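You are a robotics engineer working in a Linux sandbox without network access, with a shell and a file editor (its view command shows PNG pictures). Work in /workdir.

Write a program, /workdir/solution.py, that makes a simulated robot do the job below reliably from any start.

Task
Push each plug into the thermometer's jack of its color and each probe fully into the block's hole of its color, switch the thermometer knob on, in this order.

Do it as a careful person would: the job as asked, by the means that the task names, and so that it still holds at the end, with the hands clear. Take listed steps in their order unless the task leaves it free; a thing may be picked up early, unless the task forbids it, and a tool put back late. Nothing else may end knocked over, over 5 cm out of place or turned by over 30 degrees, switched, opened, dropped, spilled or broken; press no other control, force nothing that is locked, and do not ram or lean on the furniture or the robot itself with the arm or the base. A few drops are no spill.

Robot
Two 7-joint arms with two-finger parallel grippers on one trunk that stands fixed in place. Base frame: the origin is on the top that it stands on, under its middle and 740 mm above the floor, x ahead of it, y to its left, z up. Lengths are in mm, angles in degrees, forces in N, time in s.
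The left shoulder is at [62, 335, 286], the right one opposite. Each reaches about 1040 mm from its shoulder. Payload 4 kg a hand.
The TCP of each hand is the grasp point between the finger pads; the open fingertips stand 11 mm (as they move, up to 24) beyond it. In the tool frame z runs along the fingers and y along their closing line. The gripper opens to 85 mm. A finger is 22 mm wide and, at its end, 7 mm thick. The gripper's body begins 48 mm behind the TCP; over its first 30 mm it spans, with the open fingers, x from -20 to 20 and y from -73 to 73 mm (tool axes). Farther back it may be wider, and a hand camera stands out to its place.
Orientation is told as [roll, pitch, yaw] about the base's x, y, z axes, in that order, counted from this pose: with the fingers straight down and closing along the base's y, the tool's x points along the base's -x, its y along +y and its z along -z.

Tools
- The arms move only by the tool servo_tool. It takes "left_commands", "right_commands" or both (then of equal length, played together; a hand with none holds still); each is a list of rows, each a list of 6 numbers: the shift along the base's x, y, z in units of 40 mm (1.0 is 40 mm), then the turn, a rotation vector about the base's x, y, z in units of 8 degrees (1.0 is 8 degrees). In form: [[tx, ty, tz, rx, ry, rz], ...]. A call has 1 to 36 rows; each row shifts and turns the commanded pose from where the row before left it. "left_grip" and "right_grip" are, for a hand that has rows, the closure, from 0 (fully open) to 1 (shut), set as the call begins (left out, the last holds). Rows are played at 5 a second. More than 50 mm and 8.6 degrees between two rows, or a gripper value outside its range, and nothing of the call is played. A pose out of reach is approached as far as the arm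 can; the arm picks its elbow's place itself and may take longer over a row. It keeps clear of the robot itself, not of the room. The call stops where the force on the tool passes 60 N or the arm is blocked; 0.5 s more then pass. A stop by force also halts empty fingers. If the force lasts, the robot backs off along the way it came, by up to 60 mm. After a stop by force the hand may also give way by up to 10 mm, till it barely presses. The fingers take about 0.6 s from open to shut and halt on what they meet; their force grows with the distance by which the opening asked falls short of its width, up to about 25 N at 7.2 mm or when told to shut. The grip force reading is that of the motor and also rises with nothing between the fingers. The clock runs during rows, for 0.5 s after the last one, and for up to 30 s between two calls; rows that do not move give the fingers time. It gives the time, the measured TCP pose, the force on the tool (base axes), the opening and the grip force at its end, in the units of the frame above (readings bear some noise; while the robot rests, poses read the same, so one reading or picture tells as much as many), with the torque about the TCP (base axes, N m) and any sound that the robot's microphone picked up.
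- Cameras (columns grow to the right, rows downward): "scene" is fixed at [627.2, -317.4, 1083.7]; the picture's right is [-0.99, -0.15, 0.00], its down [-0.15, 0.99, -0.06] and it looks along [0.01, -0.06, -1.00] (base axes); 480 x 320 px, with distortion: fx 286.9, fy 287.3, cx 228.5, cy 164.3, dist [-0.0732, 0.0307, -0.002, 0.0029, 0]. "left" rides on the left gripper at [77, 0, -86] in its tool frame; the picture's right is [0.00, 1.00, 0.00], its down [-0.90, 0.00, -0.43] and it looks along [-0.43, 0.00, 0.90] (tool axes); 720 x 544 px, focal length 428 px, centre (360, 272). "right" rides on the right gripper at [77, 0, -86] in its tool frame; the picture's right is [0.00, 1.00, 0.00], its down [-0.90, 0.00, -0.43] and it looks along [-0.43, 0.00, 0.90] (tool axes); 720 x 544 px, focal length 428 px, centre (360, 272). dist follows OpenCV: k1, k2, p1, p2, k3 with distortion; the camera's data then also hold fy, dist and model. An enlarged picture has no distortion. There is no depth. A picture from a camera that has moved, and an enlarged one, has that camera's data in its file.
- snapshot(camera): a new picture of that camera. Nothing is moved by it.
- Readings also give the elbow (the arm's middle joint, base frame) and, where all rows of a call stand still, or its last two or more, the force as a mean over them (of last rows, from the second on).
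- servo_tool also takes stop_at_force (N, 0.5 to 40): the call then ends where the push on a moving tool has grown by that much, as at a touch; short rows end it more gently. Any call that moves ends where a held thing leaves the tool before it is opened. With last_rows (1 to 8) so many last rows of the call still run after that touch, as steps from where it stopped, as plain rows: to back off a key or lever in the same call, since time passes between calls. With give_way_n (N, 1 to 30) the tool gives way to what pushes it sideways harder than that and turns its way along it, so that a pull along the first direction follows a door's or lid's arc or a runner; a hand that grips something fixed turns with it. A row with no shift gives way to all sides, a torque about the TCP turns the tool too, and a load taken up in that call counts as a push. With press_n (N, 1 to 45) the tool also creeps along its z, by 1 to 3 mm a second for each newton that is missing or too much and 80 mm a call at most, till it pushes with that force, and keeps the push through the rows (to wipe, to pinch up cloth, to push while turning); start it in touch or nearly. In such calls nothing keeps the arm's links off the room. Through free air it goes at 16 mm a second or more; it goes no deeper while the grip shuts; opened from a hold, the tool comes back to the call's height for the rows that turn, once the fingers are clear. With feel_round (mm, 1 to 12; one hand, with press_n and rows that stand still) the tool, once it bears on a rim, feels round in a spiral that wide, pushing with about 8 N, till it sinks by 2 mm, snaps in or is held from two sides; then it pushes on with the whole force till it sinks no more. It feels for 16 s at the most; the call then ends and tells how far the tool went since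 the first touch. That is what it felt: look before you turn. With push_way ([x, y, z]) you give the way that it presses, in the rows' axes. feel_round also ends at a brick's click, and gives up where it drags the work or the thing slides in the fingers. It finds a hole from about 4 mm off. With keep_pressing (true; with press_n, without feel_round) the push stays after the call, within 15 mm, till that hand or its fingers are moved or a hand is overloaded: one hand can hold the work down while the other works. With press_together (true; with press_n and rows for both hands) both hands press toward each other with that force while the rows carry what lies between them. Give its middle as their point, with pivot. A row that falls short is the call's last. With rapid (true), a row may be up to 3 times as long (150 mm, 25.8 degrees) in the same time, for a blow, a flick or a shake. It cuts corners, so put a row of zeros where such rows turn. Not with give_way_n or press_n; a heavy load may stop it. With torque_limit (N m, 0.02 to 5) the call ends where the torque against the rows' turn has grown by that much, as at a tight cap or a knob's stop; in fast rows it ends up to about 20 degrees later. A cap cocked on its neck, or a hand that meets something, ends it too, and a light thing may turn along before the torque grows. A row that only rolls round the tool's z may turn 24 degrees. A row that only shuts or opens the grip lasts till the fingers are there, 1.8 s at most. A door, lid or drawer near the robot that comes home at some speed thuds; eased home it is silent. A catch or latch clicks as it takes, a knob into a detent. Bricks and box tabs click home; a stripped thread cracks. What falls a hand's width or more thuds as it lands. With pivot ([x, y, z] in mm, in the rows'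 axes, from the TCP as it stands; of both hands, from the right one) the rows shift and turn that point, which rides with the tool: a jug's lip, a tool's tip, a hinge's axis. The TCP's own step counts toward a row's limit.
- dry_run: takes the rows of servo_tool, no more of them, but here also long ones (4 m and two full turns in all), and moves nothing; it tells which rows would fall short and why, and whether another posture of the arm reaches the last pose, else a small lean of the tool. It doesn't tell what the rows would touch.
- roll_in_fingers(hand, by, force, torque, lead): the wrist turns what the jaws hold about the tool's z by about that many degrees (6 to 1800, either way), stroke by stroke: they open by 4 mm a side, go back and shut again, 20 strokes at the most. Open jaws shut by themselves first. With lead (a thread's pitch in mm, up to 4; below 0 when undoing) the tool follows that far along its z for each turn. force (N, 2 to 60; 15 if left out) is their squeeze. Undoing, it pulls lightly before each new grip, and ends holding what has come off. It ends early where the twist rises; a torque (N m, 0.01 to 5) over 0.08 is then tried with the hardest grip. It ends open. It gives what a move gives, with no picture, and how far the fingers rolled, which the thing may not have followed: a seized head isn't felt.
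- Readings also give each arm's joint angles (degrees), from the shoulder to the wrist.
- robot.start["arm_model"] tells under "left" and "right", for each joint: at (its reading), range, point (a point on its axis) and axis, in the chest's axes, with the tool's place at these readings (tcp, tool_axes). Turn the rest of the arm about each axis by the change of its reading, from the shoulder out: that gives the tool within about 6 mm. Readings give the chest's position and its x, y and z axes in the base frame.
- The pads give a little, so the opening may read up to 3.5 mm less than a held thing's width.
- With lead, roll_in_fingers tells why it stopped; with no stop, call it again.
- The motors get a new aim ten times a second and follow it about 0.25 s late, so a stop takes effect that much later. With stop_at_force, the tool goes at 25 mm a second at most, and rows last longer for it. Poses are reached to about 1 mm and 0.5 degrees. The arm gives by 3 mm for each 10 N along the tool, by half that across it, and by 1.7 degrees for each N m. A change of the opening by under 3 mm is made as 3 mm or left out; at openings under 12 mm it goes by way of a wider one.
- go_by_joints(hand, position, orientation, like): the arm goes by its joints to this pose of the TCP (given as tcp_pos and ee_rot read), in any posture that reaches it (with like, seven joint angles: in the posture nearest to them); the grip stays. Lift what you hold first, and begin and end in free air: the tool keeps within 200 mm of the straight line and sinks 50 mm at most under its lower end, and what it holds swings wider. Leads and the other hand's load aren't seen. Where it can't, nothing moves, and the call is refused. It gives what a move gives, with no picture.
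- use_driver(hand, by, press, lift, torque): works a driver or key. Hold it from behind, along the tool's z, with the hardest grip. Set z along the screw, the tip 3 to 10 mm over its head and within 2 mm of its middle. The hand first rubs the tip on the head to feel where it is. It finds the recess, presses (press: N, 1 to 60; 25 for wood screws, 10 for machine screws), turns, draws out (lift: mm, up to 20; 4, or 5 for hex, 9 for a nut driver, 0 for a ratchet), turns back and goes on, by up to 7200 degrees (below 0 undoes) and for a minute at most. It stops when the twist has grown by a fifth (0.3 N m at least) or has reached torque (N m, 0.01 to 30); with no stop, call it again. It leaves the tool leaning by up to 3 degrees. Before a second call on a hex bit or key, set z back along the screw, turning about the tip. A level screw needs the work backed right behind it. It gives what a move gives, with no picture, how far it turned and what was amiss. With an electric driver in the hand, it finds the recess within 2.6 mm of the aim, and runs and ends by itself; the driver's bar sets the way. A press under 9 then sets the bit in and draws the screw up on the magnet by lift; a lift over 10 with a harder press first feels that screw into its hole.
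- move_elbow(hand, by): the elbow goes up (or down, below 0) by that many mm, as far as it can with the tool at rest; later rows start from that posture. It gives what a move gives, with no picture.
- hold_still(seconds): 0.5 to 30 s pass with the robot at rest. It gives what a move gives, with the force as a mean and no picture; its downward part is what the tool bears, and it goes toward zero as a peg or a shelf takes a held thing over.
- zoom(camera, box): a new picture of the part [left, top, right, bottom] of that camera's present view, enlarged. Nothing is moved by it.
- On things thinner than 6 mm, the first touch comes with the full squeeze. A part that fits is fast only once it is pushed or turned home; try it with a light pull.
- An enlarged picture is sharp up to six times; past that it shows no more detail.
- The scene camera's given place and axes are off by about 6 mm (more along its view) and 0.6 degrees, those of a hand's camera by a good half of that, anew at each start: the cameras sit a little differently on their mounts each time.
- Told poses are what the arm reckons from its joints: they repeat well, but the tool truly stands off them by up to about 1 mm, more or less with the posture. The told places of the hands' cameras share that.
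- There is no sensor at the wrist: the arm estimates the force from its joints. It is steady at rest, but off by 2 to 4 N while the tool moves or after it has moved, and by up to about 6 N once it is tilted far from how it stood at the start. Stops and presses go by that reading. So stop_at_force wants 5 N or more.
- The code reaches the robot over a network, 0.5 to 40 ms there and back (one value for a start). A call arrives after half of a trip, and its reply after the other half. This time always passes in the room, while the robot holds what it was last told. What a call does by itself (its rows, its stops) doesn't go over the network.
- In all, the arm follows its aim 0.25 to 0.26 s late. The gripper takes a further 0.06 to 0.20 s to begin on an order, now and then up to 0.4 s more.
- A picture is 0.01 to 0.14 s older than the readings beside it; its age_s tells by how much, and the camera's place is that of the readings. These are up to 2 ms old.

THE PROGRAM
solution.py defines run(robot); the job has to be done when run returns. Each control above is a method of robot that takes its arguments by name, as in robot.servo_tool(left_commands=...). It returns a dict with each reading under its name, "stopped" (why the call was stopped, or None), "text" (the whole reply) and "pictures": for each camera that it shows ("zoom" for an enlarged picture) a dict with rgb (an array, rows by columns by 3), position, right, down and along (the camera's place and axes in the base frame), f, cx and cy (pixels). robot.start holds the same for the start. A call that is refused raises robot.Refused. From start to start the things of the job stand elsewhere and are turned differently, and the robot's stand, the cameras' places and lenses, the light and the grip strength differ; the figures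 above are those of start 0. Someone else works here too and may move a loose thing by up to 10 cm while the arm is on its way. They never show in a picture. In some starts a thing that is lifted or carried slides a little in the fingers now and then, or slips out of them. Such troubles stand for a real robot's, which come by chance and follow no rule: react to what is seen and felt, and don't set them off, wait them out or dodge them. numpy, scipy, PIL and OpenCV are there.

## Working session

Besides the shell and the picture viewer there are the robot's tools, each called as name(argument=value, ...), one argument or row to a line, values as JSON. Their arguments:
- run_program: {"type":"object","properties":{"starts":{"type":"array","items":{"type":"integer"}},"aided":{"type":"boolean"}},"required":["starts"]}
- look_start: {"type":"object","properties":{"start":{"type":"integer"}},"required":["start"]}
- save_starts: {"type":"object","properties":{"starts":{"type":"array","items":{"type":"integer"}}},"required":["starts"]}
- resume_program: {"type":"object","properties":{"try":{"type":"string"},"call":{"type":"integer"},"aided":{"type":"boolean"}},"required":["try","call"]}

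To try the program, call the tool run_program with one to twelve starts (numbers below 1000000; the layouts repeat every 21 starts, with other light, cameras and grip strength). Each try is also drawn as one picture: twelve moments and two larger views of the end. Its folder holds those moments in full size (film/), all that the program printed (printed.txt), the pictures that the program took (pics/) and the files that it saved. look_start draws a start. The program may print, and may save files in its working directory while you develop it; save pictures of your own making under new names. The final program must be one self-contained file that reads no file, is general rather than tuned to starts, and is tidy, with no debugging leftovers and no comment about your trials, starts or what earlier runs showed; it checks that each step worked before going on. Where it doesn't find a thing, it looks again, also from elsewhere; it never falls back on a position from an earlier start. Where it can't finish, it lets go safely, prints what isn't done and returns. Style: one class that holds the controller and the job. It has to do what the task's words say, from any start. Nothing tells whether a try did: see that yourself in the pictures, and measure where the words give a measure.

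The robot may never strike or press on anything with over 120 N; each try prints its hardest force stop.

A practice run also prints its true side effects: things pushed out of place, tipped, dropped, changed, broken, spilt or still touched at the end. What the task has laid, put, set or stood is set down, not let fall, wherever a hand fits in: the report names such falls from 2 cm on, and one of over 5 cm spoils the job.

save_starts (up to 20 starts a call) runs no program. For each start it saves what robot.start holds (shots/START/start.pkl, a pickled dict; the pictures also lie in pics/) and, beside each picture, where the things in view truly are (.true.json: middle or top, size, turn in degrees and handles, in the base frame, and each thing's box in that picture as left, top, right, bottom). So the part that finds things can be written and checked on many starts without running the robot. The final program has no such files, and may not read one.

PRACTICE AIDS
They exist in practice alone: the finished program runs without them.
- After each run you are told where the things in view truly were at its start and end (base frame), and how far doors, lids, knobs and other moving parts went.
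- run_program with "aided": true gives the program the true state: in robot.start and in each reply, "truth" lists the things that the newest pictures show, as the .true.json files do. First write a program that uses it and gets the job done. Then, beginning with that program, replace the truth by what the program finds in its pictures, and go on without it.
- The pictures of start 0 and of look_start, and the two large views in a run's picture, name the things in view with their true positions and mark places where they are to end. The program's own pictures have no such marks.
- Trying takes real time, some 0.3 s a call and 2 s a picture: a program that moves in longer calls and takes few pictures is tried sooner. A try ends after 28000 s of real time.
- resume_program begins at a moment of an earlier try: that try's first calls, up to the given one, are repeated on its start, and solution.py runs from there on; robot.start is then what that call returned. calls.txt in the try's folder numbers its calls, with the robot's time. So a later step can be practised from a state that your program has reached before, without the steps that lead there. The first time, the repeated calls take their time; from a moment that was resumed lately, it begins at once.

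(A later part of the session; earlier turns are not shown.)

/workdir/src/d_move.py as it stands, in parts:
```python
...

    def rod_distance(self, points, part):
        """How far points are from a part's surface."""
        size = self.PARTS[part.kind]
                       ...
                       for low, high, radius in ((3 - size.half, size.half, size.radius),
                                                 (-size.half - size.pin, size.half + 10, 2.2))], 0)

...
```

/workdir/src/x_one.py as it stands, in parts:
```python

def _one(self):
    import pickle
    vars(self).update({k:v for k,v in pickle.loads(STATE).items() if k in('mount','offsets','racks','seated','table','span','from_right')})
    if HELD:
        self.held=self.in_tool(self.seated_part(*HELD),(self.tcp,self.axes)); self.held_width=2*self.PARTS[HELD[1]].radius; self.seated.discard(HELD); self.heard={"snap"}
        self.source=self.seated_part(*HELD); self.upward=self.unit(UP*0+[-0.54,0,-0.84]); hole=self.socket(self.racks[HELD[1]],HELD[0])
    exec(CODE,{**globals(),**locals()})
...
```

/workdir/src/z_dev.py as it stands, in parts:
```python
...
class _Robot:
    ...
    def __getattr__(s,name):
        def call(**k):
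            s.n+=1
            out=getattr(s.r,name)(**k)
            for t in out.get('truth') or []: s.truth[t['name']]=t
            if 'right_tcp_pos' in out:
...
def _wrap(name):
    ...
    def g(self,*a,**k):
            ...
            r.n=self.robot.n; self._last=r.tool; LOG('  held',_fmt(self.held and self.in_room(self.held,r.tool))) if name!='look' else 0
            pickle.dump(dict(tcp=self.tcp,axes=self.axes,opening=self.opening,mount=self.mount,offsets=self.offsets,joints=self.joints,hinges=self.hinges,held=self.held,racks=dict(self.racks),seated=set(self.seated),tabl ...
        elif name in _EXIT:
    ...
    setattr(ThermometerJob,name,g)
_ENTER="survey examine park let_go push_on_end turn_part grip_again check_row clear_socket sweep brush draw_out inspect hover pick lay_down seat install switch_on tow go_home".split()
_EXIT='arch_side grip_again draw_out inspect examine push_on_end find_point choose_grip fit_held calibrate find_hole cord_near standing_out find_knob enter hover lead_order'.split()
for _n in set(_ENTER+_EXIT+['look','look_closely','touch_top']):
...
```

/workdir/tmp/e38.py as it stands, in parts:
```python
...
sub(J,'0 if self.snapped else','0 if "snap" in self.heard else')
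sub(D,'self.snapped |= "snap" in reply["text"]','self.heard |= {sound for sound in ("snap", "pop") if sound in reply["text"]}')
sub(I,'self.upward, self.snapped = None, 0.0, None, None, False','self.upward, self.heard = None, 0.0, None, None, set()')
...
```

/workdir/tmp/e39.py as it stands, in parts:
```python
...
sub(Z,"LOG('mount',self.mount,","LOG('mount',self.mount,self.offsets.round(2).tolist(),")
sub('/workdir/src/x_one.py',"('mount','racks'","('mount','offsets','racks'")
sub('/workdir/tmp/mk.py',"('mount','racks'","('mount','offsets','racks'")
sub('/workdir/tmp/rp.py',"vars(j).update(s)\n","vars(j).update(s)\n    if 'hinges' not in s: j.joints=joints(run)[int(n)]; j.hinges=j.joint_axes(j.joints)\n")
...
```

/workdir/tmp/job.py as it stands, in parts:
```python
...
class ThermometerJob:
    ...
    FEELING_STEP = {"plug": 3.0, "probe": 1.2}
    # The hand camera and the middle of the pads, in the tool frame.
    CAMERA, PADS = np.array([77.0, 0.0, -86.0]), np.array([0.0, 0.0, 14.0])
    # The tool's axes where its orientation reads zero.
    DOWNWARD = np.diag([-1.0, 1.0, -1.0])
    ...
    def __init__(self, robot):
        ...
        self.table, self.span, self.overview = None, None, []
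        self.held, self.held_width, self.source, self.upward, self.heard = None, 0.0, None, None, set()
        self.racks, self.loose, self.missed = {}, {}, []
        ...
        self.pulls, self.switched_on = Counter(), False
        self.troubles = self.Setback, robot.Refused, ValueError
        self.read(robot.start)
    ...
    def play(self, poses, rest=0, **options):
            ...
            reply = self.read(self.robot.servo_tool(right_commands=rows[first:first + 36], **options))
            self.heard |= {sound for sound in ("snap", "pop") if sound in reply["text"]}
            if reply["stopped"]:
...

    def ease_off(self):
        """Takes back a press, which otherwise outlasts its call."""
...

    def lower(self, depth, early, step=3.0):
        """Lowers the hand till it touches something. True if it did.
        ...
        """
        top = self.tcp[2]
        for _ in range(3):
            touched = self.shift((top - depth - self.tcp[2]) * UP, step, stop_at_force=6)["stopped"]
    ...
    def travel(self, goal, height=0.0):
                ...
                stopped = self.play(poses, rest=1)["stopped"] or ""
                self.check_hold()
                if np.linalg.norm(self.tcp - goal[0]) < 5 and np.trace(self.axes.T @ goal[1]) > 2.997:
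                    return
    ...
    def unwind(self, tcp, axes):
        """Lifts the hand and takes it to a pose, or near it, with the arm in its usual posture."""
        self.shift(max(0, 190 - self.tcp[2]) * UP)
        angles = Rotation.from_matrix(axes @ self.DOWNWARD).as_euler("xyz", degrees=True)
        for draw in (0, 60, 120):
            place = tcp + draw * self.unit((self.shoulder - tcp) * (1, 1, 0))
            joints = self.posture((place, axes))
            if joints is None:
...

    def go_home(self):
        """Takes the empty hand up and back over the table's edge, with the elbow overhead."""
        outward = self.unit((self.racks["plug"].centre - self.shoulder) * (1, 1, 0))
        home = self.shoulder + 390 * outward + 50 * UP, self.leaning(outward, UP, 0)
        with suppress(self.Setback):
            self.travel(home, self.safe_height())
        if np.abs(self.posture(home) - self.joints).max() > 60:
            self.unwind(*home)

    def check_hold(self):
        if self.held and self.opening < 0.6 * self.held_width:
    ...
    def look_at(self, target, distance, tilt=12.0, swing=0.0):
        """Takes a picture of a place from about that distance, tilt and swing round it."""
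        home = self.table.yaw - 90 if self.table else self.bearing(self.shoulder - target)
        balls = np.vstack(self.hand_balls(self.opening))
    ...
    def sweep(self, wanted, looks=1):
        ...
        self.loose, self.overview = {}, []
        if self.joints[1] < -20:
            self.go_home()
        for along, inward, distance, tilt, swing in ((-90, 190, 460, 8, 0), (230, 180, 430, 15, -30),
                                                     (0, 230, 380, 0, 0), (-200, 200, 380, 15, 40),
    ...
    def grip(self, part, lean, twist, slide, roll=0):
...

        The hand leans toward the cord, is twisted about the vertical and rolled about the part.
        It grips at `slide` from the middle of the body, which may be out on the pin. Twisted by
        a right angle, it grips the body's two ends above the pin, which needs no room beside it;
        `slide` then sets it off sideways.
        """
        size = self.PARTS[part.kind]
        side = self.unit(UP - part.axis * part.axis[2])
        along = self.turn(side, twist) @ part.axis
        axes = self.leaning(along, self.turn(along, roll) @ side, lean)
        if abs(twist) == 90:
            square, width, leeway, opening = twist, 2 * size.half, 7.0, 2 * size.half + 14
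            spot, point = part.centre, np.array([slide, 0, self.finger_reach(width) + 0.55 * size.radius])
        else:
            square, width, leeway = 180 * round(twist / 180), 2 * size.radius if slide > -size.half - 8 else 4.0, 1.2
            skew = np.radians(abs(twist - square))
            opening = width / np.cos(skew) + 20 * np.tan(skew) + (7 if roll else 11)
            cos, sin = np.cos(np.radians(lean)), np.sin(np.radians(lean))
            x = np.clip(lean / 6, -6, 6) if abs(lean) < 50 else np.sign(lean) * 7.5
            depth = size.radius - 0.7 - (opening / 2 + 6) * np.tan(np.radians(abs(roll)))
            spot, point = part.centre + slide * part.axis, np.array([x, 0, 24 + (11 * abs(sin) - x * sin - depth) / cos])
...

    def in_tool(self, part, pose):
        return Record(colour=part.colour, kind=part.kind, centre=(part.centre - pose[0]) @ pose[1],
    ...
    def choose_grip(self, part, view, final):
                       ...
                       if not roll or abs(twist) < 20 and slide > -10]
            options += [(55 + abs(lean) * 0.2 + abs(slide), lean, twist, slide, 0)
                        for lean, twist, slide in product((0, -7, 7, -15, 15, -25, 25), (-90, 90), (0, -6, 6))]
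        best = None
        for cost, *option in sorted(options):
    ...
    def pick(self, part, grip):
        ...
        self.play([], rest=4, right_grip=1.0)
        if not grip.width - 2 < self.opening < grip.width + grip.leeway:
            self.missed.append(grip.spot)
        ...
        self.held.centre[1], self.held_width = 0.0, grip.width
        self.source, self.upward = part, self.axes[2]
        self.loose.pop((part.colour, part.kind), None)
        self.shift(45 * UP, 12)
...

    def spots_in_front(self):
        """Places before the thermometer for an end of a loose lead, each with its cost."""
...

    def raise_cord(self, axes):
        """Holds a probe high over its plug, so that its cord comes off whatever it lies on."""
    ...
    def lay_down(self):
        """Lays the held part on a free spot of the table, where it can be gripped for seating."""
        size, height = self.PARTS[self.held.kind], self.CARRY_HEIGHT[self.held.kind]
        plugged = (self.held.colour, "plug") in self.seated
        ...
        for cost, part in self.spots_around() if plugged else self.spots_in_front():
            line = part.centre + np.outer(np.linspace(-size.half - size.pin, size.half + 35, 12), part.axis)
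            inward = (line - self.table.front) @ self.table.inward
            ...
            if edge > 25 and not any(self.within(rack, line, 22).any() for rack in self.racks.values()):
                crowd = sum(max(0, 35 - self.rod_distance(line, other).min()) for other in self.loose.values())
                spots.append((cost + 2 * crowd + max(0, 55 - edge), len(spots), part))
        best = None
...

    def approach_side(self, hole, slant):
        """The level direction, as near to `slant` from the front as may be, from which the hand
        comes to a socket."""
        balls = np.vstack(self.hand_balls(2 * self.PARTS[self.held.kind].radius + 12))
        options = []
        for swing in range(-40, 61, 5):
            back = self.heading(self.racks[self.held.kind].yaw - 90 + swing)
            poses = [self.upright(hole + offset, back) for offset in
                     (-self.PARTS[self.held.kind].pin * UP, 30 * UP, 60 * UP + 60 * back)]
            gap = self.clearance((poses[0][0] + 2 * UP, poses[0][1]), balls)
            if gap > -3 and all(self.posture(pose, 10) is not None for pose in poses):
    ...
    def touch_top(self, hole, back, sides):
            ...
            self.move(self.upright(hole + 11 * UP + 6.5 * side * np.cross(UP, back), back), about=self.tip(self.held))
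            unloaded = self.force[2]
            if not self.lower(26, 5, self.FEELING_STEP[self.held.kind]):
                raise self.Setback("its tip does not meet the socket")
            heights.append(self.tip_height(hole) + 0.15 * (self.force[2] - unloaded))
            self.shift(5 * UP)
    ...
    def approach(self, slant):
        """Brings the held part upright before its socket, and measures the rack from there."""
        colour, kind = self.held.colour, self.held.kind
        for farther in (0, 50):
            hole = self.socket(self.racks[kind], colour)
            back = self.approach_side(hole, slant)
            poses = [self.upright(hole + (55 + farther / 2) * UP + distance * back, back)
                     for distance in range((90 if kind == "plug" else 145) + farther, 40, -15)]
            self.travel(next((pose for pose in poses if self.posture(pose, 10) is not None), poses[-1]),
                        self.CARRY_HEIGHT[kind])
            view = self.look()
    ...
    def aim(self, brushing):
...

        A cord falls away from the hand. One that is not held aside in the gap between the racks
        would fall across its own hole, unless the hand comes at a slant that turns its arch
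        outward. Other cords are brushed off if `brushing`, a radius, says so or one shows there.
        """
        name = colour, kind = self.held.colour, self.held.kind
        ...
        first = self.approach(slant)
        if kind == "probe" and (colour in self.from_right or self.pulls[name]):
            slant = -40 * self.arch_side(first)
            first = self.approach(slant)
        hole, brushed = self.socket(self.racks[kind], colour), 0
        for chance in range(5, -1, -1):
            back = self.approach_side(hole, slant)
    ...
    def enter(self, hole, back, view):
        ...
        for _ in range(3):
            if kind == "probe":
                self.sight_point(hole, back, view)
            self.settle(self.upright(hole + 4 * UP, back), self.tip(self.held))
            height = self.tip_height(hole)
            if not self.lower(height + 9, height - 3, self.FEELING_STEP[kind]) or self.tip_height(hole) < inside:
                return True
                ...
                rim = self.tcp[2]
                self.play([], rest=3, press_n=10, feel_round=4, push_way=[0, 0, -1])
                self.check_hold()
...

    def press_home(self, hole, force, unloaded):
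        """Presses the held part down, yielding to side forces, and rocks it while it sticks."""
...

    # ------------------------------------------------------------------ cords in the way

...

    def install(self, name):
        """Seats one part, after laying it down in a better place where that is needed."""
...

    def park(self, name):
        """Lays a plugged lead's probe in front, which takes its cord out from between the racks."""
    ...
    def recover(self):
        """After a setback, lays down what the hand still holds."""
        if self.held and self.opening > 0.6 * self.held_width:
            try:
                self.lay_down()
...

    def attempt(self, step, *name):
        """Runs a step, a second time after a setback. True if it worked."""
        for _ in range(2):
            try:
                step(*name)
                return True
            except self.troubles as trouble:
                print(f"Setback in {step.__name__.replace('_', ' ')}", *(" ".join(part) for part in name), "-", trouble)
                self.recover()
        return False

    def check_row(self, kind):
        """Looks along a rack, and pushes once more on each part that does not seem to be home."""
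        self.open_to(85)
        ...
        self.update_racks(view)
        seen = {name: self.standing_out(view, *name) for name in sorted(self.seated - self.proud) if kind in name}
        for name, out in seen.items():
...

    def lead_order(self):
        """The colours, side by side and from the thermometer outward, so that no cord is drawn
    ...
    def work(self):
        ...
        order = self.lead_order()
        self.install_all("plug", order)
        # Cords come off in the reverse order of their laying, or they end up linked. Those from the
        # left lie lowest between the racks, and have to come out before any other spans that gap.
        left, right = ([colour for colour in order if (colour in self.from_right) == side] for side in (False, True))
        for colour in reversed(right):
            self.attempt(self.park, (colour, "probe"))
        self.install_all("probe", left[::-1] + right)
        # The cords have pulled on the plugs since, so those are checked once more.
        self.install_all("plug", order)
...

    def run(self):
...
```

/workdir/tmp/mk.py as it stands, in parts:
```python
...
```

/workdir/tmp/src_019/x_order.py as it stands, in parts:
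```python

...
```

View /workdir/tmp/a.png

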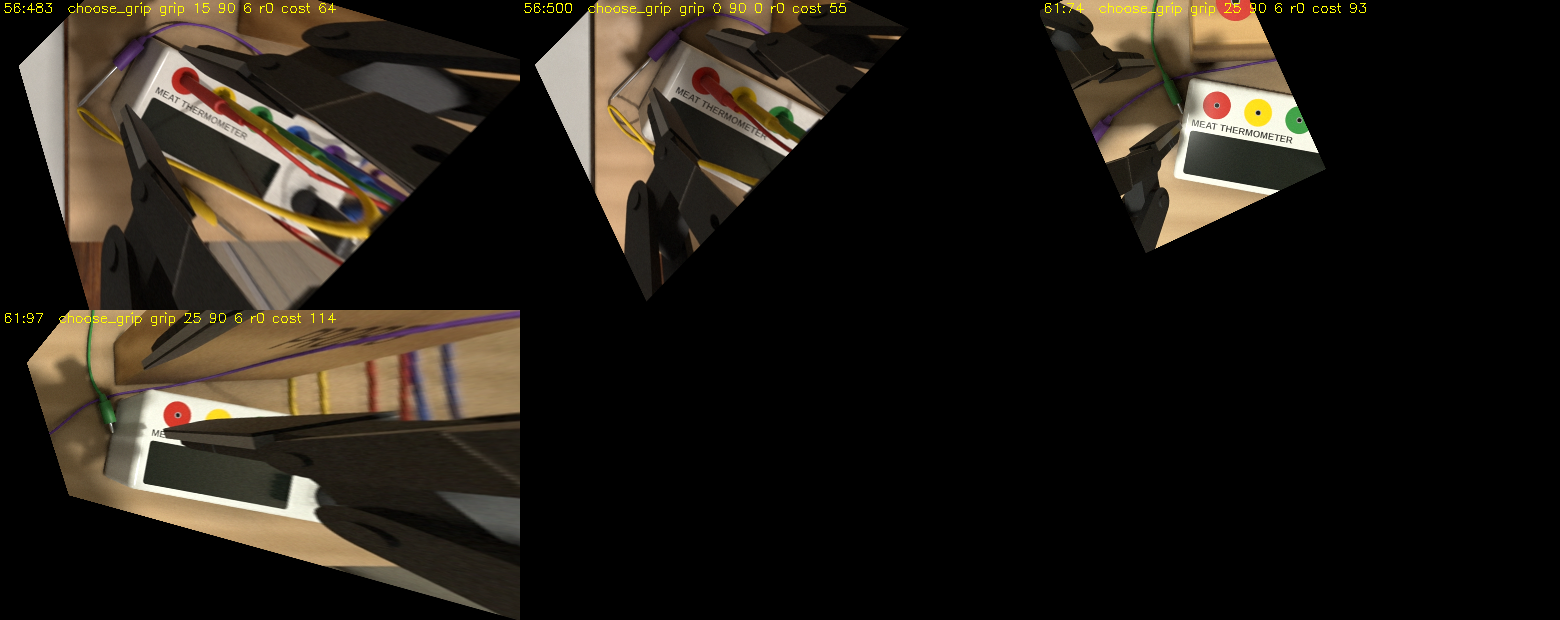

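```bash
cd /workdir; export PYTHONPATH=$PYTHONPATH:tmp; cat > tmp/t82.py <<'E'
import re,sys,glob,numpy as np
R=[];S=[]
for f in glob.glob('runs/036*/log.txt'):
    L=open(f).read().split('\n')
    F=lambda l: float(re.search(r' F \[([^]]*)\]',l)[1].split()[2])
    for i,l in enumerate(L):
        if l.startswith('  touched err'):
            c=[k for k in L[i-8:i] if ' F [' in k]
            if 'stop_at' in c[-2] and 'stop_at' not in c[-3]:
                d=[k for k in L[i:i+14] if ' F [' in k]
                n=next((m for m,k in enumerate(d) if 'stop_at' in k),None)
                if n: R.append((F(c[-3]),F(c[-1]),F(d[n-1])))
R=np.array(R); print(len(R),'down',R[:,0].mean(),R[:,0].std(),'up-down',(R[:,1]-R[:,0]).mean(),(R[:,1]-R[:,0]).std(),'settle-down',(R[:,2]-R[:,0]).mean(),(R[:,2]-R[:,0]).std())
E
python3 tmp/t82.py; grep -n -A32 '^> draw_out' runs/036_start57/log.txt | sed -n '1,34p' | cut -c1-150 | awk 'NR<4||NR>18'
```

```text
149 down 1.1570469798657719 1.9627147010691322 up-down -0.5557046979865772 1.2306697336546608 settle-down -0.2563758389261745 1.04870147559713
1008:> draw_out ([ 0.4 -0.6  1. ])
1009-    #662 t=1112 servo command=6 press_n=4 push_wa=[0, 0, -1] [637.3 272.6 117.1] q [-49  62 -58 114   0  -9  66] F [-0.5 -1.5  3.7] w 13.1 
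1010-    #663 t=1119 servo command=32 [636.7 272.7 117.7] q [-49  61 -57 114   3  -9  62] F [-0.1  1.1  1. ] w 13.1 
1026-    #679 t=1230 servo command=32 [637.5 272.7 158.2] q [-47  51 -52 114  56  -9   2] F [-0.4 -0.6 -2.2] w 13.1 
1027-    #680 t=1237 servo command=32 [637.3 272.  161.6] q [-47  51 -53 114  59  -8  -1] F [-0.3 -0.7  2. ] w 13.1 
1028-    #681 t=1244 servo command=32 [637.5 272.8 163.6] q [-47  51 -52 114  58  -9  -1] F [-0.2  0.2 -0.3] w 13.1 
1029-    #682 t=1251 servo command=32 [637.3 272.7 166.5] q [-48  51 -53 114  60  -7  -2] F [-0.4 -0.6  1.4] w 13.1 
1030-    #683 t=1252 servo command=2 [637.2 272.9 174.2] q [-48  51 -55 113  60  -6  -3] F [ 0.4 -0.1 -0.8] w 13.1 
1031-    #684 t=1253 servo command=2 [637.4 272.7 181.8] q [-50  51 -57 113  60  -4  -3] F [ 0.4 -0.6  0.1] w 13.1 
1032-    #685 t=1254 servo command=2 [637.9 272.9 189.4] q [-51  51 -60 113  60  -2  -4] F [ 1.6 -0.7 -1.9] w 13.1 
1033-    #686 t=1255 servo command=6 [637.7 272.9 213.1] q [-54  52 -66 112  60   4  -3] F [ 1.1 -0.1 -0.4] w 13.1 
1034-< draw_out True
1035-    #687 t=1258 servo command=10 [623.8 127.3 239.8] q [-83  61 -90 122  55  22  11] F [ 0.7 -0.3  0.3] w 13.1 
1036-    #688 snapshot right
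1037-< arch_side 1
1038-    #689 t=1262 servo command=11 [575.  235.  239.8] q [ 18  16  -1 133 -39 -27  23] F [-0.3  0.3  0.7] w 13.1 
1039-    #690 snapshot right
1040-    #691 t=1264 servo command=7 [625.1 272.  209.1] q [ 12  26  -3 126 -31 -28  18] F [ 0.4 -1.5  0.4] w 13.1 
--
```

```bash
cd /workdir; export PYTHONPATH=$PYTHONPATH:tmp; cp -r src tmp/src_039; cat > tmp/e40.py <<'E'
from ed import *
# ---- state
between(I,"        self.held, self.held_width","        self.troubles",'''        self.held, self.held_width, self.upward = None, 0.0, None
        self.unloaded, self.heard = np.zeros(3), set()
        self.racks, self.loose, self.sources, self.missed = {}, {}, {}, []
        # A part counts as seated once it stands in its socket, and as home once felt to be fully in.
        self.seated, self.home, self.from_right = set(), set(), set()
        self.slants, self.pulls, self.switched_on = {}, Counter(), False
''')
# ---- motion
between(D,"    def ease_off","    def lower",'''    def load(self):
        """How hard the hand bears down, against the reading before it last felt its way down."""
        return self.force[2] - self.unloaded[2]

    def press(self, force, poses=(), rest=6, **options):
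        self.play(poses, rest, press_n=float(np.clip(force + self.unloaded[2], 1, 45)), push_way=[0, 0, -1], **options)

    def ease_off(self):
        """Takes back a press, which otherwise outlasts its call."""
        self.press(3)

''')
sub(D,"        top = self.tcp[2]\n","        top, self.unloaded = self.tcp[2], self.force\n")
sub(D,'''                self.check_hold()
                if np.linalg.norm(self.tcp - goal[0]) < 5''','''                if not stopped and 2 < np.linalg.norm(self.tcp - goal[0]) < 12:
                    self.move(goal, rest=1)
                self.check_hold()
                if np.linalg.norm(self.tcp - goal[0]) < 5''')
sub(D,'''        self.shift(max(0, 190 - self.tcp[2]) * UP)
''','''        self.shift(max(0, 190 - self.tcp[2]) * UP)
        if abs(self.joints[2]) > 45:
            with suppress(self.robot.Refused):
                self.read(self.robot.move_elbow(hand="right", by=300))
''')
between(D,"    def go_home","    def check_hold",'''    def go_home(self):
        """Takes the empty hand high over the table's edge, and the arm into its usual posture."""
        outward = self.unit((self.racks["plug"].centre - self.shoulder) * (1, 1, 0))
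        home = self.shoulder + 560 * outward + 40 * UP, self.leaning(UP, -outward, 48)
        with suppress(self.Setback):
            self.travel(home, self.safe_height())
        if np.abs(self.posture(home) - self.joints).max() > 45:
            self.unwind(*home)

''')
sub(D,'''        home = self.table.yaw - 90 if self.table''','''        _, lift, swivel, _, roll, bend, _ = self.joints
        if self.racks and (lift < -10 or abs(swivel) > 60 or abs(roll) > 90 or bend < 0):
            self.go_home()
        home = self.table.yaw - 90 if self.table''')
sub(D,'''        if self.joints[1] < -20:
            self.go_home()
''','')
# ---- grips
between(J,"        The hand leans toward the cord, is twisted","    def in_tool",'''        The hand leans toward the cord, is twisted about the vertical and rolled about the part.
        It grips at `slide` from the middle of the body, which may be out on the pin or the cord.
        """
        size = self.PARTS[part.kind]
        side = self.unit(UP - part.axis * part.axis[2])
        along = self.turn(side, twist) @ part.axis
        axes = self.leaning(along, self.turn(along, roll) @ side, lean)
        width, play = (3.2, 19) if slide > size.half else (4.0, 11) if slide < -size.half else (2 * size.radius, 11)
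        square = 180 * round(twist / 180)
        skew = np.radians(abs(twist - square))
        opening = width / np.cos(skew) + 20 * np.tan(skew) + (7 if roll else play)
        cos, sin = np.cos(np.radians(lean)), np.sin(np.radians(lean))
        x = np.clip(lean / 6, -6, 6) if abs(lean) < 50 else np.sign(lean) * 7.5
        depth = size.radius - 0.7 - (opening / 2 + 6) * np.tan(np.radians(abs(roll)))
        spot, point = part.centre + slide * part.axis, np.array([x, 0, 24 + (11 * abs(sin) - x * sin - depth) / cos])
        return Record(lean=lean, twist=twist, square=square, slide=slide, roll=roll, point=point, width=width,
                      opening=opening, spot=spot, pose=(spot - axes @ point, axes))

''')
between(J,"            options += [(55 + abs(lean)","        best = None",'''            options += [(40 + abs(lean) * 0.15 + beyond / 2, lean, flip, self.PARTS[part.kind].half + beyond)
                        for lean, flip, beyond in product((0, -20, 20, -35, 35), (0, 180), (24, 32, 40))]
''')
sub(J,"grip.width + grip.leeway","grip.width + 1.2")
sub(J,"        self.source, self.upward = part, self.axes[2]\n","        self.sources[part.colour, part.kind], self.upward = part, self.axes[2]\n")
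# ---- laying
between(J,"    def spots_in_front","    def raise_cord",'''    def spots_in_front(self, source):
        """Places before the thermometer for an end of a loose lead, each with its cost."""
        cord = source.centre + 60 * source.axis
        trail = self.bearing(cord - self.table_point(0, 60))
        for along, inward, yaw in product(range(-200, 181, 20), range(50, 111, 10), range(-15, 196, 15)):
            part = self.lying(self.table_point(along, inward), self.heading(self.table.yaw + yaw))
            yield (0.5 * abs(self.wrap(self.table.yaw + yaw - trail)) + 0.12 * np.linalg.norm(part.centre - cord)
                   + max(0, 50 - np.linalg.norm(part.centre - source.centre))), part

    def spots_around(self, others):
        """Places for a plugged lead's probe from which its cord runs straight to its plug, clear of
        the other parts and rather toward the thermometer's nearer end; each with its cost."""
        meter = self.racks["plug"]
        jack = self.socket(meter, self.held.colour)
        side = 1 if meter.order.index(self.held.colour) > 2 else -1
        for direction, distance, skew in product(range(-195, 16, 5), range(250, 129, -20), (0, -25, 25, -50, 50)):
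            way = self.heading(meter.yaw + direction)
            part = self.lying(jack * (1, 1, 0) + distance * way, self.turn(UP, skew) @ -way)
            if self.span[0] < (part.centre - self.table.front) @ self.table.along < self.span[1]:
                cord = part.centre - np.outer(np.arange(0, distance, 12), way)
                yield (0.2 * abs(220 - distance) + 0.5 * abs(skew) + 60 * max(0, 0.3 - side * way @ self.table.along)
                       + 150 * max(0, 0.35 + way @ self.table.inward)
                       + 4 * sum(max(0, 20 - self.rod_distance(cord, other).min()) for other in others)), part

''')
between(J,"        size, height = self.PARTS[self.held.kind], self.CARRY","            line = part.centre + np.outer(np.linspace(-size.half - size.pin, size.half + 35",'''        colour, kind = self.held.colour, self.held.kind
        size, height, source = self.PARTS[kind], self.CARRY_HEIGHT[kind], self.sources[colour, kind]
        plugged, others, spots = (colour, "plug") in self.seated, list(self.loose.values()), [(400, 0, source)]
        if plugged and len(self.seated) < len(self.COLOURS):
            # Where its plug was taken from, the next plug will be laid.
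            others.append(self.sources[colour, "plug"])
        for cost, part in self.spots_around(others) if plugged else self.spots_in_front(source):
''')
sub(J,"self.rod_distance(line, other).min()) for other in self.loose.values())","self.rod_distance(line, other).min()) for other in others)")
sub(J,"cost + 2 * crowd + max(0, 55 - edge)","cost + 2 * crowd + 1.5 * max(0, 55 - edge)")
# ---- seating
sub(J,'''    def approach_side(self, hole, slant):
        """The level direction, as near to `slant` from the front as may be, from which the hand
        comes to a socket."""
        balls = np.vstack(self.hand_balls(2 * self.PARTS[self.held.kind].radius + 12))
        options = []
        for swing in range(-40, 61, 5):
            back = self.heading(self.racks[self.held.kind].yaw - 90 + swing)
            poses = [self.upright(hole + offset, back) for offset in
                     (-self.PARTS[self.held.kind].pin * UP, 30 * UP, 60 * UP + 60 * back)]
''','''    def approach_side(self, hole, slant, held=None):
        """The level direction, as near to `slant` from the front as may be, from which the hand
        comes to a socket."""
        held, options = held or self.held, []
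        size = self.PARTS[held.kind]
        balls = np.vstack(self.hand_balls(2 * size.radius + 12))
        for swing in range(-40, 61, 5):
            back = self.heading(self.racks[held.kind].yaw - 90 + swing)
            poses = [self.upright(hole + offset, back, held) for offset in (-size.pin * UP, 30 * UP, 60 * UP + 60 * back)]
''')
sub(J,"            unloaded = self.force[2]\n","")
sub(J,"0.15 * (self.force[2] - unloaded))","0.15 * self.load())")
sub(J,'''        A cord falls away from the hand. One that is not held aside in the gap between the racks
        would fall across its own hole, unless the hand comes at a slant that turns its arch
        outward. Other cords are brushed off if `brushing`, a radius, says so or one shows there.
''','''        A cord falls away from the hand. A probe's would fall across its own hole, unless the hand
        comes at a slant that turns its arch outward. Other cords are brushed off if `brushing`,
        a radius, says so or one shows there.
''')
sub(J,'''        if kind == "probe" and (colour in self.from_right or self.pulls[name]):
            slant = -40 * self.arch_side(first)
            first = self.approach(slant)
        hole, brushed = self.socket(self.racks[kind], colour), 0
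''','''        if kind == "probe":
            slant = -40 * self.arch_side(first)
            first = self.approach(slant)
        hole, brushed, self.slants[name] = self.socket(self.racks[kind], colour), 0, slant
''')
sub(J,"self.play([], rest=3, press_n=10, feel_round=4, push_way=[0, 0, -1])","self.press(9, rest=3, feel_round=4)")
between(J,"    def press_home","    # ------------------------------------------------------------------ cords in the way",'''    def press_home(self, hole, force=16):
        """Presses the held part down, yielding to side forces, and rocks it while it sticks."""
        pin, share = self.PARTS[self.held.kind].pin, 1.0 if self.held.kind == "plug" else 0.5
        if self.tip_height(hole) > 12 - pin:
            self.shift(-(self.tip_height(hole) + pin - 6) * UP, 4, stop_at_force=12)
        ahead = self.unit(self.axes[:, 2] * (1, 1, 0))
        tilts = [share * (pitch * np.cross(UP, ahead) + roll * ahead) for pitch, roll in self.ROCKING]
        rocked = np.zeros(3)
        for _ in range(16):
            spin = Rotation.from_rotvec(tilts[0] - rocked, degrees=True).as_matrix()
            give = np.clip((self.force - self.unloaded) * (0.4, 0.4, 0), -1.5, 1.5)
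            pose, rocked, height = (hole + spin @ (self.tcp - hole) + give, spin @ self.axes), tilts[0], self.tcp[2]
            self.press(force, self.between((self.tcp, self.axes), pose, np.zeros(3), 2, 1.5), 5)
            self.check_hold()
            snapped = "snap" in self.heard
            if self.load() < 0.7 * force or snapped and height - self.tcp[2] > 2:
                continue
            if snapped or len(tilts) == 1 or self.tip_height(hole) < -pin - 4:
                break
            tilts.pop(0)
        self.ease_off()

    def let_stand(self):
        """Lets go of the part in its socket, and draws the hand back."""
        self.held = None
        self.open_to(self.held_width + 13)
        self.shift(10 * UP)
        self.shift(-45 * self.axes[:, 2])

    def draw_out(self):
        """Lifts the held part off its socket. False if it is still in it and needs a fresh grip.

        A socket holds harder than its rack weighs, but a part slides in it while it is twisted
        to and fro. It also creeps in the pads, by up to a third of the way.
        """
        colour, kind = self.held.colour, self.held.kind
        hole, axes = self.socket(self.racks[kind], colour), self.axes
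        tip, way = self.tcp + axes @ self.tip(self.held), -1.35 * (self.PARTS[kind].loose + self.tip_height(hole))
        toward_front = np.copysign(1, self.wrap(self.racks[kind].yaw + 90 - self.bearing(axes[:, 2])))
        twists = [self.turn(UP, toward_front * angle) @ axes for angle in (5, 10, 15, 20, 15, 10, 5, 0) * 4]
        for rise in np.arange(0, min(way, 26), 2.4):
            self.play([(tip + height * UP - turned @ self.tip(self.held), turned)
                       for height, turned in zip(np.linspace(rise, rise + 2.4, 32), twists)])
            self.check_hold()
        while way < 26 and self.tip_height(hole) < 25:
            low = self.tcp[2]
            self.shift((8 if self.tip_height(hole) < 0 else 28 - self.tip_height(hole)) * UP, 4)
            self.check_hold()
            if self.tip_height(hole) < 0 and self.load() < -4.5 or self.tcp[2] < low + 1:
                self.press(4, rest=15)
                return False
        if way < 26:
            self.seated.discard((colour, kind))
        return way < 26

    def seat(self):
        """Stands the held part over its socket, presses it in and lets go of it."""
        name = colour, kind = self.held.colour, self.held.kind
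        for chance in range(self.pulls[name], self.pulls[name] + 4):
            hole, back, view = self.aim(((0, 0, 12, 12) if kind == "plug" else (0, 16, 22, 28))[min(chance, 3)])
            self.heard = set()
            if self.enter(hole, back, view):
                self.seated.add(name)
                self.press_home(hole)
                out = 0 if "snap" in self.heard else self.standing_out(self.look(), colour, kind)
                if out is not None and out < min(self.PARTS[kind].pin - 4, 40):
                    return self.let_stand()
            if not self.draw_out():
                self.seated.add(name)
                return self.let_stand()
        raise self.Setback("it does not go into its socket")

    def face(self, name):
        """Sets the hand before a seated part, ready to push on its end.

        Returns the hand's axes, its side, and how far the part is seen to stand out.
        """
        colour, kind = name
        size = self.PARTS[kind]
        for again in (False, True):
            end = self.socket(self.racks[kind], colour) + size.felt * UP
            for lean, swing in product((10, 14, 18, 26), (10, 0, 20, -10, 30)):
                back = self.heading(self.racks[kind].yaw - 90 + swing)
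                axes = self.leaning(UP, back, lean)
                if self.posture((end + 5 * UP - axes @ self.CORNER, axes), 10) is not None:
                    break
            self.open_to(2 * size.radius + 13)
            self.travel((end + 40 * back + 22 * UP - axes @ self.CORNER, axes), self.tcp[2])
            view = self.look()
            measured, out = kind in self.update_racks(view), self.standing_out(view, colour, kind)
            if again or measured and out is not None:
                return axes, back, max(out or 0, 2)
            if self.find_hole(self.look_down_on(name), colour, self.socket(self.racks[kind], colour), 3) is not None:
                self.seated.remove(name)
                raise self.Setback("it did not stay in its socket")

    def push_on_end(self, name, forces):
        """Presses on a part's rear end with the fingertips on either side of its cord, and returns
        how far it stood out under the last of the forces. Unlike a grip, this leaves it free to
        line up with its socket.
        """
        size, (axes, back, seen) = self.PARTS[name[1]], self.face(name)
        end, out = self.socket(self.racks[name[1]], name[0]) + size.felt * UP, None
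        tcp = end + (seen + 6) * UP - 5 * back - axes @ self.CORNER
        self.move((tcp + 35 * back, axes), right_grip=1 - (1.3 * size.radius + 1.4) / 85)
        self.settle((tcp, axes), self.CORNER)
        for force in forces:
            if self.lower((self.tcp + self.axes @ self.CORNER - end)[2] + 4, 2):
                self.press(force, rest=12)
                out = (self.tcp + self.axes @ self.CORNER - end)[2] + 0.06 * (self.load() - 5)
                self.ease_off()
            if out is None or out < -2.5 or self.opening > 2 * size.radius - 0.7:
                self.open_to(2 * size.radius + 5)
                self.shift(5 * UP)
                out = None
                break
            self.shift(5 * UP)
        self.shift(-45 * self.axes[:, 2] + 10 * UP)
        self.open_to(2 * size.radius + 13)
        return out

    def comes_home(self, name):
        """Pushes a seated part, harder the second time. True once it is fully in."""
        self.home.discard(name)
        for forces in ((9,) if "snap" in self.heard else (20, 9), (30, 9)):
            out = self.push_on_end(name, forces)
            if out is not None and out < 1.4:
                self.home.add(name)
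                return True
        return False

    def grip_standing(self, name):
        """Grips a seated part from the other side than it was seated, so that its cord will fall
        differently the next time."""
        colour, kind = name
        size, part = self.PARTS[kind], Record(colour=colour, kind=kind, centre=np.zeros(3), axis=self.heading(0.0))
        grip = self.grip(part, 33, 0, 3)
        held = self.in_tool(part, grip.pose)
        for slant in (-self.slants[name], 0, 25, -25):
            out = self.face(name)[2]
            hole = self.socket(self.racks[kind], colour)
            tcp, axes = self.upright(hole + (out - size.pin) * UP, self.approach_side(hole, slant, held), held)
            self.travel((tcp + 10 * UP - 45 * axes[:, 2], axes), self.tcp[2])
            self.settle((tcp, axes), held.centre)
            self.unloaded, self.held_width, self.upward = self.force, grip.width, grip.pose[1][2]
            self.play([], rest=4, right_grip=1.0)
            if abs(self.opening - grip.width) < 1.6:
                self.held = held
                return
            self.let_stand()
        raise self.Setback("it cannot be gripped in its socket")

    def take_out(self, name):
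        """Draws a seated part out of its socket."""
        for _ in range(6):
            self.grip_standing(name)
            if self.draw_out():
                return
            self.let_stand()
        raise self.Setback("it does not come out of its socket")

''')
sub(H,'''    # The hand camera and the middle of the pads, in the tool frame.
    CAMERA, PADS = np.array([77.0, 0.0, -86.0]), np.array([0.0, 0.0, 14.0])
''','''    # The hand camera, the middle of the pads and the fingertips' lower corner, in the tool frame.
    CAMERA, PADS, CORNER = np.array([[77.0, 0.0, -86.0], [0.0, 0.0, 14.0], [-11.0, 0.0, 24.0]])
''')
between(J,"    def install(self","    def park(",'''    def fetch(self, name):
        """Takes a part in the grip for seating, after laying it in a better place where needed."""
        self.open_to(85)
        self.sweep([name])
        for _ in range(4):
            final = self.take(name, True)
            if final:
                return
            if final is None:
                self.tow(name)
            else:
                self.lay_down()
        raise self.Setback("it does not come to lie well")

    def install(self, name):
        """Seats one part. If it stays proud it is standing on a cord, and is seated afresh."""
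        self.heard = set()
        if name not in self.seated:
            with suppress(self.Setback):
                self.clear_socket(name)
            self.fetch(name)
            self.seat()
        while not self.comes_home(name):
            if self.pulls[name] == 5:
                raise self.Setback("it does not go fully in")
            self.pulls[name] += 1
            self.take_out(name)
            if self.pulls[name] % 2 == 0:
                self.lay_down()
                self.fetch(name)
            self.seat()

''')
sub(J,'''        if self.held and self.opening > 0.6 * self.held_width:
            try:''','''        if self.held and (self.held.colour, self.held.kind) in self.seated:
            self.ease_off()
            self.let_stand()
        elif self.held and self.opening > 0.6 * self.held_width:
            try:''')
sub(J,'''        """Looks along a rack, and pushes once more on each part that does not seem to be home."""''','''        """Looks along a rack. A part that does not seem to be home then no longer counts as such."""''')
between(J,"        seen = {name: self.standing_out(view, *name)","    def lead_order",'''        for name in [name for name in self.home if kind in name]:
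            out = self.standing_out(view, *name)
            if out is None or out > 3:
                self.home.remove(name)

    def install_all(self, kind, colours):
        """Brings the parts of a kind home in turn. One that fails waits till the others are done."""
        names = [(colour, kind) for colour in colours]
        for checked in (False, True, True, True):
            for name in names:
                if name not in self.home:
                    self.attempt(self.install, name)
            if not checked:
                self.attempt(self.check_row, kind)
            if self.home.issuperset(names):
                return
        raise self.Setback(f"not every {kind} could be seated")

''')
sub(J,'''    def attempt(self, step, *name):
        """Runs a step, a second time after a setback. True if it worked."""
        for _ in range(2):
            try:
                step(*name)
                return True
            except self.troubles as trouble:
                print(f"Setback in {step.__name__.replace('_', ' ')}", *(" ".join(part) for part in name), "-", trouble)
''','''    def attempt(self, step, *subject):
        """Runs a step, a second time after a setback. True if it worked."""
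        for _ in range(2):
            try:
                step(*subject)
                return True
            except self.troubles as trouble:
                print(f"Setback in {step.__name__.replace('_', ' ')}", *np.ravel(subject), "-", trouble)
''')
between(J,'''        self.install_all("plug", order)
        # Cords come off''',"        # The cords have pulled",'''        # Cords come off in the reverse order of their laying, or they end up linked. Those from the
        # left lie lowest between the racks, and have to come out before any other spans that gap;
        # so those from the right are parked in front, the inner ones before the outermost is drawn
        # across them.
        parked = []
        for group in (order[:-1], order[-1:]):
            self.install_all("plug", group)
            for colour in reversed(group):
                if colour in self.from_right:
                    self.attempt(self.park, (colour, "probe"))
                    parked.append(colour)
        self.install_all("probe", [colour for colour in order[::-1] if colour not in parked] + parked[::-1])
''')
sub(J,"if (colour, kind) not in self.seated - self.proud]","if (colour, kind) not in self.home]")
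sub(Z,"            out=getattr(s.r,name)(**k)\n","            try: out=getattr(s.r,name)(**k)\n            except s.r.Refused as e: LOG('    #%d REFUSED'%s.n,name,str(e)[:160]); raise\n")
sub(Z,"seated=set(self.seated),","seated=set(self.seated),home=set(self.home),sources=dict(self.sources),slants=dict(self.slants),")
sub(Z,"turn_part grip_again check_row","turn_part grip_standing take_out check_row")
sub(Z,"arch_side grip_again draw_out","arch_side draw_out")
E
python3 tmp/e40.py && ./build.sh x_order.py && grep -n "proud\|self.source\b\|leeway" tmp/job.py
```

```text
1767 ../solution.py
1528:        """Seats one part. If it stays proud it is standing on a cord, and is seated afresh."""
```

```bash
cd /workdir; export PYTHONPATH=$PYTHONPATH:tmp; cat > tmp/e41.py <<'E'
from ed import *
sub(I,"self.unloaded, self.heard = np.zeros(3), set()","self.unloaded, self.snapped = np.zeros(3), False")
sub(D,'''self.heard |= {sound for sound in ("snap", "pop") if sound in reply["text"]}''','''self.snapped |= "snap" in reply["text"]''')
sub(J,'''            snapped = "snap" in self.heard
            if self.load() < 0.7 * force or snapped and''','''            if self.load() < 0.7 * force or self.snapped and''')
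sub(J,"if snapped or len(tilts)","if self.snapped or len(tilts)")
sub(J,"self.heard = set()","self.snapped = False",0)
sub(J,'"snap" in self.heard','self.snapped',0)
sub(J,"end, out = self.socket(self.racks[name[1]], name[0]) + size.felt * UP, None","end = self.socket(self.racks[name[1]], name[0]) + size.felt * UP")
sub(J,"        for force in forces:\n","        for force in forces:\n            out = None\n")
between(J,"    def check_row","    def lead_order",'''    def install_all(self, kind, colours):
        """Brings the parts of a kind home in turn. One that fails waits till the others are done."""
        names = [(colour, kind) for colour in colours]
        for name in names * 3:
            if name not in self.home:
                self.attempt(self.install, name)
        if not self.home.issuperset(names):
            raise self.Setback(f"not every {kind} could be seated")

    def check_row(self, kind):
        """Looks along a rack, and sees once more to each part that does not seem to be home."""
        with suppress(*self.troubles):
            self.open_to(85)
            view = self.look_at(self.racks[kind].centre + 20 * UP, 230, 40)
            self.update_racks(view)
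            for colour in self.COLOURS:
                out = self.standing_out(view, colour, kind)
                if out is None or out > 3:
                    self.home.discard((colour, kind))
        self.install_all(kind, self.COLOURS)

''')
sub(J,'''        self.install_all("probe", [colour''','''        self.check_row("plug")
        self.install_all("probe", [colour''')
sub(J,'''        # The cords have pulled on the plugs since, so those are checked once more.
        self.install_all("plug", order)
''','''        self.check_row("probe")
        # The cords have pulled on the plugs since, so those are checked once more.
        self.check_row("plug")
''')
sub('/workdir/src/x_one.py','self.heard={"snap"}','self.snapped=True')
sub('/workdir/src/x_one.py','self.source=self.seated_part(*HELD); ','')
sub('/workdir/src/x_one.py',"'from_right')","'from_right','home','sources','slants')")
sub('/workdir/tmp/mk.py',"'from_right')","'from_right','home','sources','slants')")
E
python3 tmp/e41.py && ./build.sh x_order.py; grep -n "heard" tmp/job.py
cat > tmp/t83.py <<'E'
# geometric simulation of the parking order on recorded states
from rp import *
import time
for run in sys.argv[1:]:
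    L=open(f'runs/{run}/log.txt').read().split('\n')
    i=next(i for i,l in enumerate(L) if l.startswith('> install ((blue,plug'))
    sw=[k for k in range(i,len(L)) if L[k].startswith('loose')][0]
    n=[int(re.match(r' +#(\d+)',k)[1]) for k in L[i:sw] if 'snapshot' in k][-1]
    j,v=at(run,n); j.overview=[v]; j.note_parts(v,j.COLOURS); j.missed=[]
    m=[re.match(r'> pick \(<red plug c=\[ *(\S+) +(\S+) +\S+ *\] hd=(\S+)',l) for l in L]; m=[k for k in m if k][-1]
    mk=lambda c,k,u,w,hd: Record(colour=c,kind=k,centre=xy(u,w,6.5),axis=j.heading(hd-45.))
    j.sources={(c,'plug'):mk(c,'plug',*map(float,m.groups())) for c in('red','yellow')}
    j.travel=lambda *a:None; res=[]
    def lg(p): j.loose[p.colour,p.kind]=p; res.append('%s-%s %d,%d,%d'%(p.colour,p.kind,*uv(p.centre)[:2],j.wrap(j.bearing(p.axis)+45)))
    j.let_go=lg; t=time.time()
    for c,k in (('red','probe'),('yellow','probe'),('blue','plug'),('blue','probe')):
        p=j.loose.pop((c,k),None) or mk(c,k,900,150,90) if (c,k)!=('blue','probe') else mk(c,k,930,130,110)
        g=j.choose_grip(p,v,False)
        if g is None: p=mk(c,k,900,150,90); g=j.choose_grip(p,v,False)
        s=j.grip(p,g.lean,g.square,g.slide,g.roll); j.held=j.in_tool(p,s.pose); j.held_width=g.width; j.opening=g.width; j.upward=g.pose[1][2]; j.sources[c,k]=p
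        j.tcp,j.axes=g.pose[0]+45*UP,g.pose[1]
        try: j.lay_down()
        except j.Setback as e: res.append(str(e))
        if k=='plug': j.seated.add((c,k)); j.loose.pop((c,k),None); j.loose.pop((c,'probe'),None)
    print(run[9:],'meter',uv(j.racks['plug'].centre)[:2].round(),'spot',m.groups(),res,[ (c,*uv(j.loose[c,'probe'].centre)[:2].round().tolist()) for c in('green','purple') if (c,'probe') in j.loose],round(time.time()-t))
E
(python3 tmp/t83.py 036_start44 036_start52 036_start53 036_start55 036_start56 > tmp/o1 & python3 tmp/t83.py 036_start57 036_start59 036_start60 036_start61 036_start62 > tmp/o2; wait); cat tmp/o1 tmp/o2
```

```text
1767 ../solution.py
44 meter [702. 207.] spot ('736.6', '73.8', '38') ['red-probe 405,117,22', 'yellow-probe 412,239,-7', 'blue-plug 762,70,14', 'blue-probe 847,73,152'] [('green', 437.0, 188.0), ('purple', 515.0, 122.0)] 2
52 meter [696. 195.] spot ('756.7', '65.6', '39') ['red-probe 423,212,-6', 'yellow-probe 598,53,18', 'blue-plug 755,60,0', 'blue-probe 796,59,163'] [('green', 440.0, 151.0), ('purple', 514.0, 113.0)] 2
53 meter [710. 168.] spot ('537.5', '78.', '-3') ['red-probe 422,57,27', 'yellow-probe 424,219,-12', 'blue-plug 511,78,-14', 'blue-probe 649,34,2'] [('green', 440.0, 121.0), ('purple', 519.0, 155.0)] 2
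55 meter [700. 194.] spot ('763.', '59.3', '1') ['red-probe 468,75,-10', 'yellow-probe 509,111,-20', 'blue-plug 760,59,0', 'blue-probe 848,61,154'] [('green', 447.0, 243.0), ('purple', 516.0, 164.0)] 2
56 meter [710. 190.] spot ('773.2', '54.4', '10') ['red-probe 433,107,23', 'yellow-probe 509,85,33', 'blue-plug 770,52,0', 'blue-probe 858,56,153'] [('green', 444.0, 195.0), ('purple', 516.0, 196.0)] 2
57 meter [700. 184.] spot ('767.', '56.', '36') ['red-probe 451,76,29', 'yellow-probe 513,139,-35', 'blue-plug 760,61,15', 'blue-probe 849,59,154'] [('green', 436.0, 131.0), ('purple', 555.0, 263.0)] 2
59 meter [711. 206.] spot ('765.8', '62.1', '44') ['red-probe 421,169,11', 'yellow-probe 621,66,21', 'blue-plug 771,59,15', 'blue-probe 807,63,161'] [('green', 468.0, 258.0), ('purple', 506.0, 141.0)] 2
60 meter [709. 160.] spot ('534.', '69.4', '-3') ['red-probe 415,154,2', 'yellow-probe 458,188,-7', 'blue-plug 528,60,-14', 'blue-probe 963,70,157'] [('green', 430.0, 242.0), ('purple', 495.0, 119.0)] 2
61 meter [719. 149.] spot ('634.7', '57.3', '10') ['red-probe 480,77,24', 'yellow-probe 558,94,74', 'blue-plug 898,70,104', 'blue-probe 896,85,129'] [('green', 435.0, 246.0), ('purple', 494.0, 160.0)] 2
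62 meter [716. 160.] spot ('576.7', '63.1', '112') ['red-probe 478,75,24', 'yellow-probe 552,109,69', 'blue-plug 576,52,105', 'blue-probe 898,114,109'] [('green', 429.0, 144.0), ('purple', 517.0, 156.0)] 2
```

```bash
cd /workdir; export PYTHONPATH=$PYTHONPATH:tmp; cat > tmp/e42.py <<'E'
from ed import *
sub(D,'''    def rod_distance(self, points, part):
        """How far points are from a part's surface."""''','''    def rod_distance(self, points, part, tail=10.0):
        """How far points are from the surface of a part and of a straight `tail` of its cord."""''')
sub(D,"size.half + 10, 2.2","size.half + tail, 2.2")
sub(J,"4 * sum(max(0, 20 - self.rod_distance(cord, other).min()) for other in others)","10 * sum(max(0, 18 - self.rod_distance(cord, other, 130).min()) for other in others)")
sub(J,"cord = part.centre - np.outer(np.arange(0, distance, 12), way)","cord = part.centre - np.outer(np.arange(0, distance - 50, 8), way)")
sub(J,"the other parts and rather toward","the other leads and rather toward")
sub('/workdir/tmp/t83.py',"    print(run[9:]","""    c=j.racks['plug'].centre; u,w=np.meshgrid(np.arange(-340,330,1/.6),np.arange(130,-220,-1/.6)); im=cv2.convertScaleAbs(j.sample(v,v.raw,c*(1,1,0)+u[...,None]*U+w[...,None]*V)[:,:,::-1].copy(),alpha=1.3)
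    px=lambda p:(int(((p-c)@U+340)*.6),int((130-(p-c)@V)*.6))
    for p in laid:
        s=j.PARTS[p.kind]; cv2.line(im,px(j.tip(p)),px(p.centre+s.half*p.axis),BGR[p.colour],4)
        if p.kind=='probe': cv2.line(im,px(j.socket(j.racks['plug'],p.colour)),px(p.centre+s.half*p.axis),BGR[p.colour],1)
    cv2.imwrite(f'tmp/s{run[9:]}.png',im)
    if 0: print(run[9:]""")
sub('/workdir/tmp/t83.py',"res=[]","res=[]; laid=[]")
sub('/workdir/tmp/t83.py',"def lg(p): ","def lg(p): laid.append(p); ")
E
python3 tmp/e42.py && ./build.sh x_order.py
(python3 tmp/t83.py 036_start44 036_start52 036_start53 036_start55 036_start56 > tmp/o1 & python3 tmp/t83.py 036_start57 036_start59 036_start60 036_start61 036_start62 > tmp/o2; wait); python3 -c "
from rp import *
out([cv2.imread(f'tmp/s{n}.png') for n in (44,52,53,55,56,57,59,60,61,62)],4)"
```

```text
1767 ../solution.py
```

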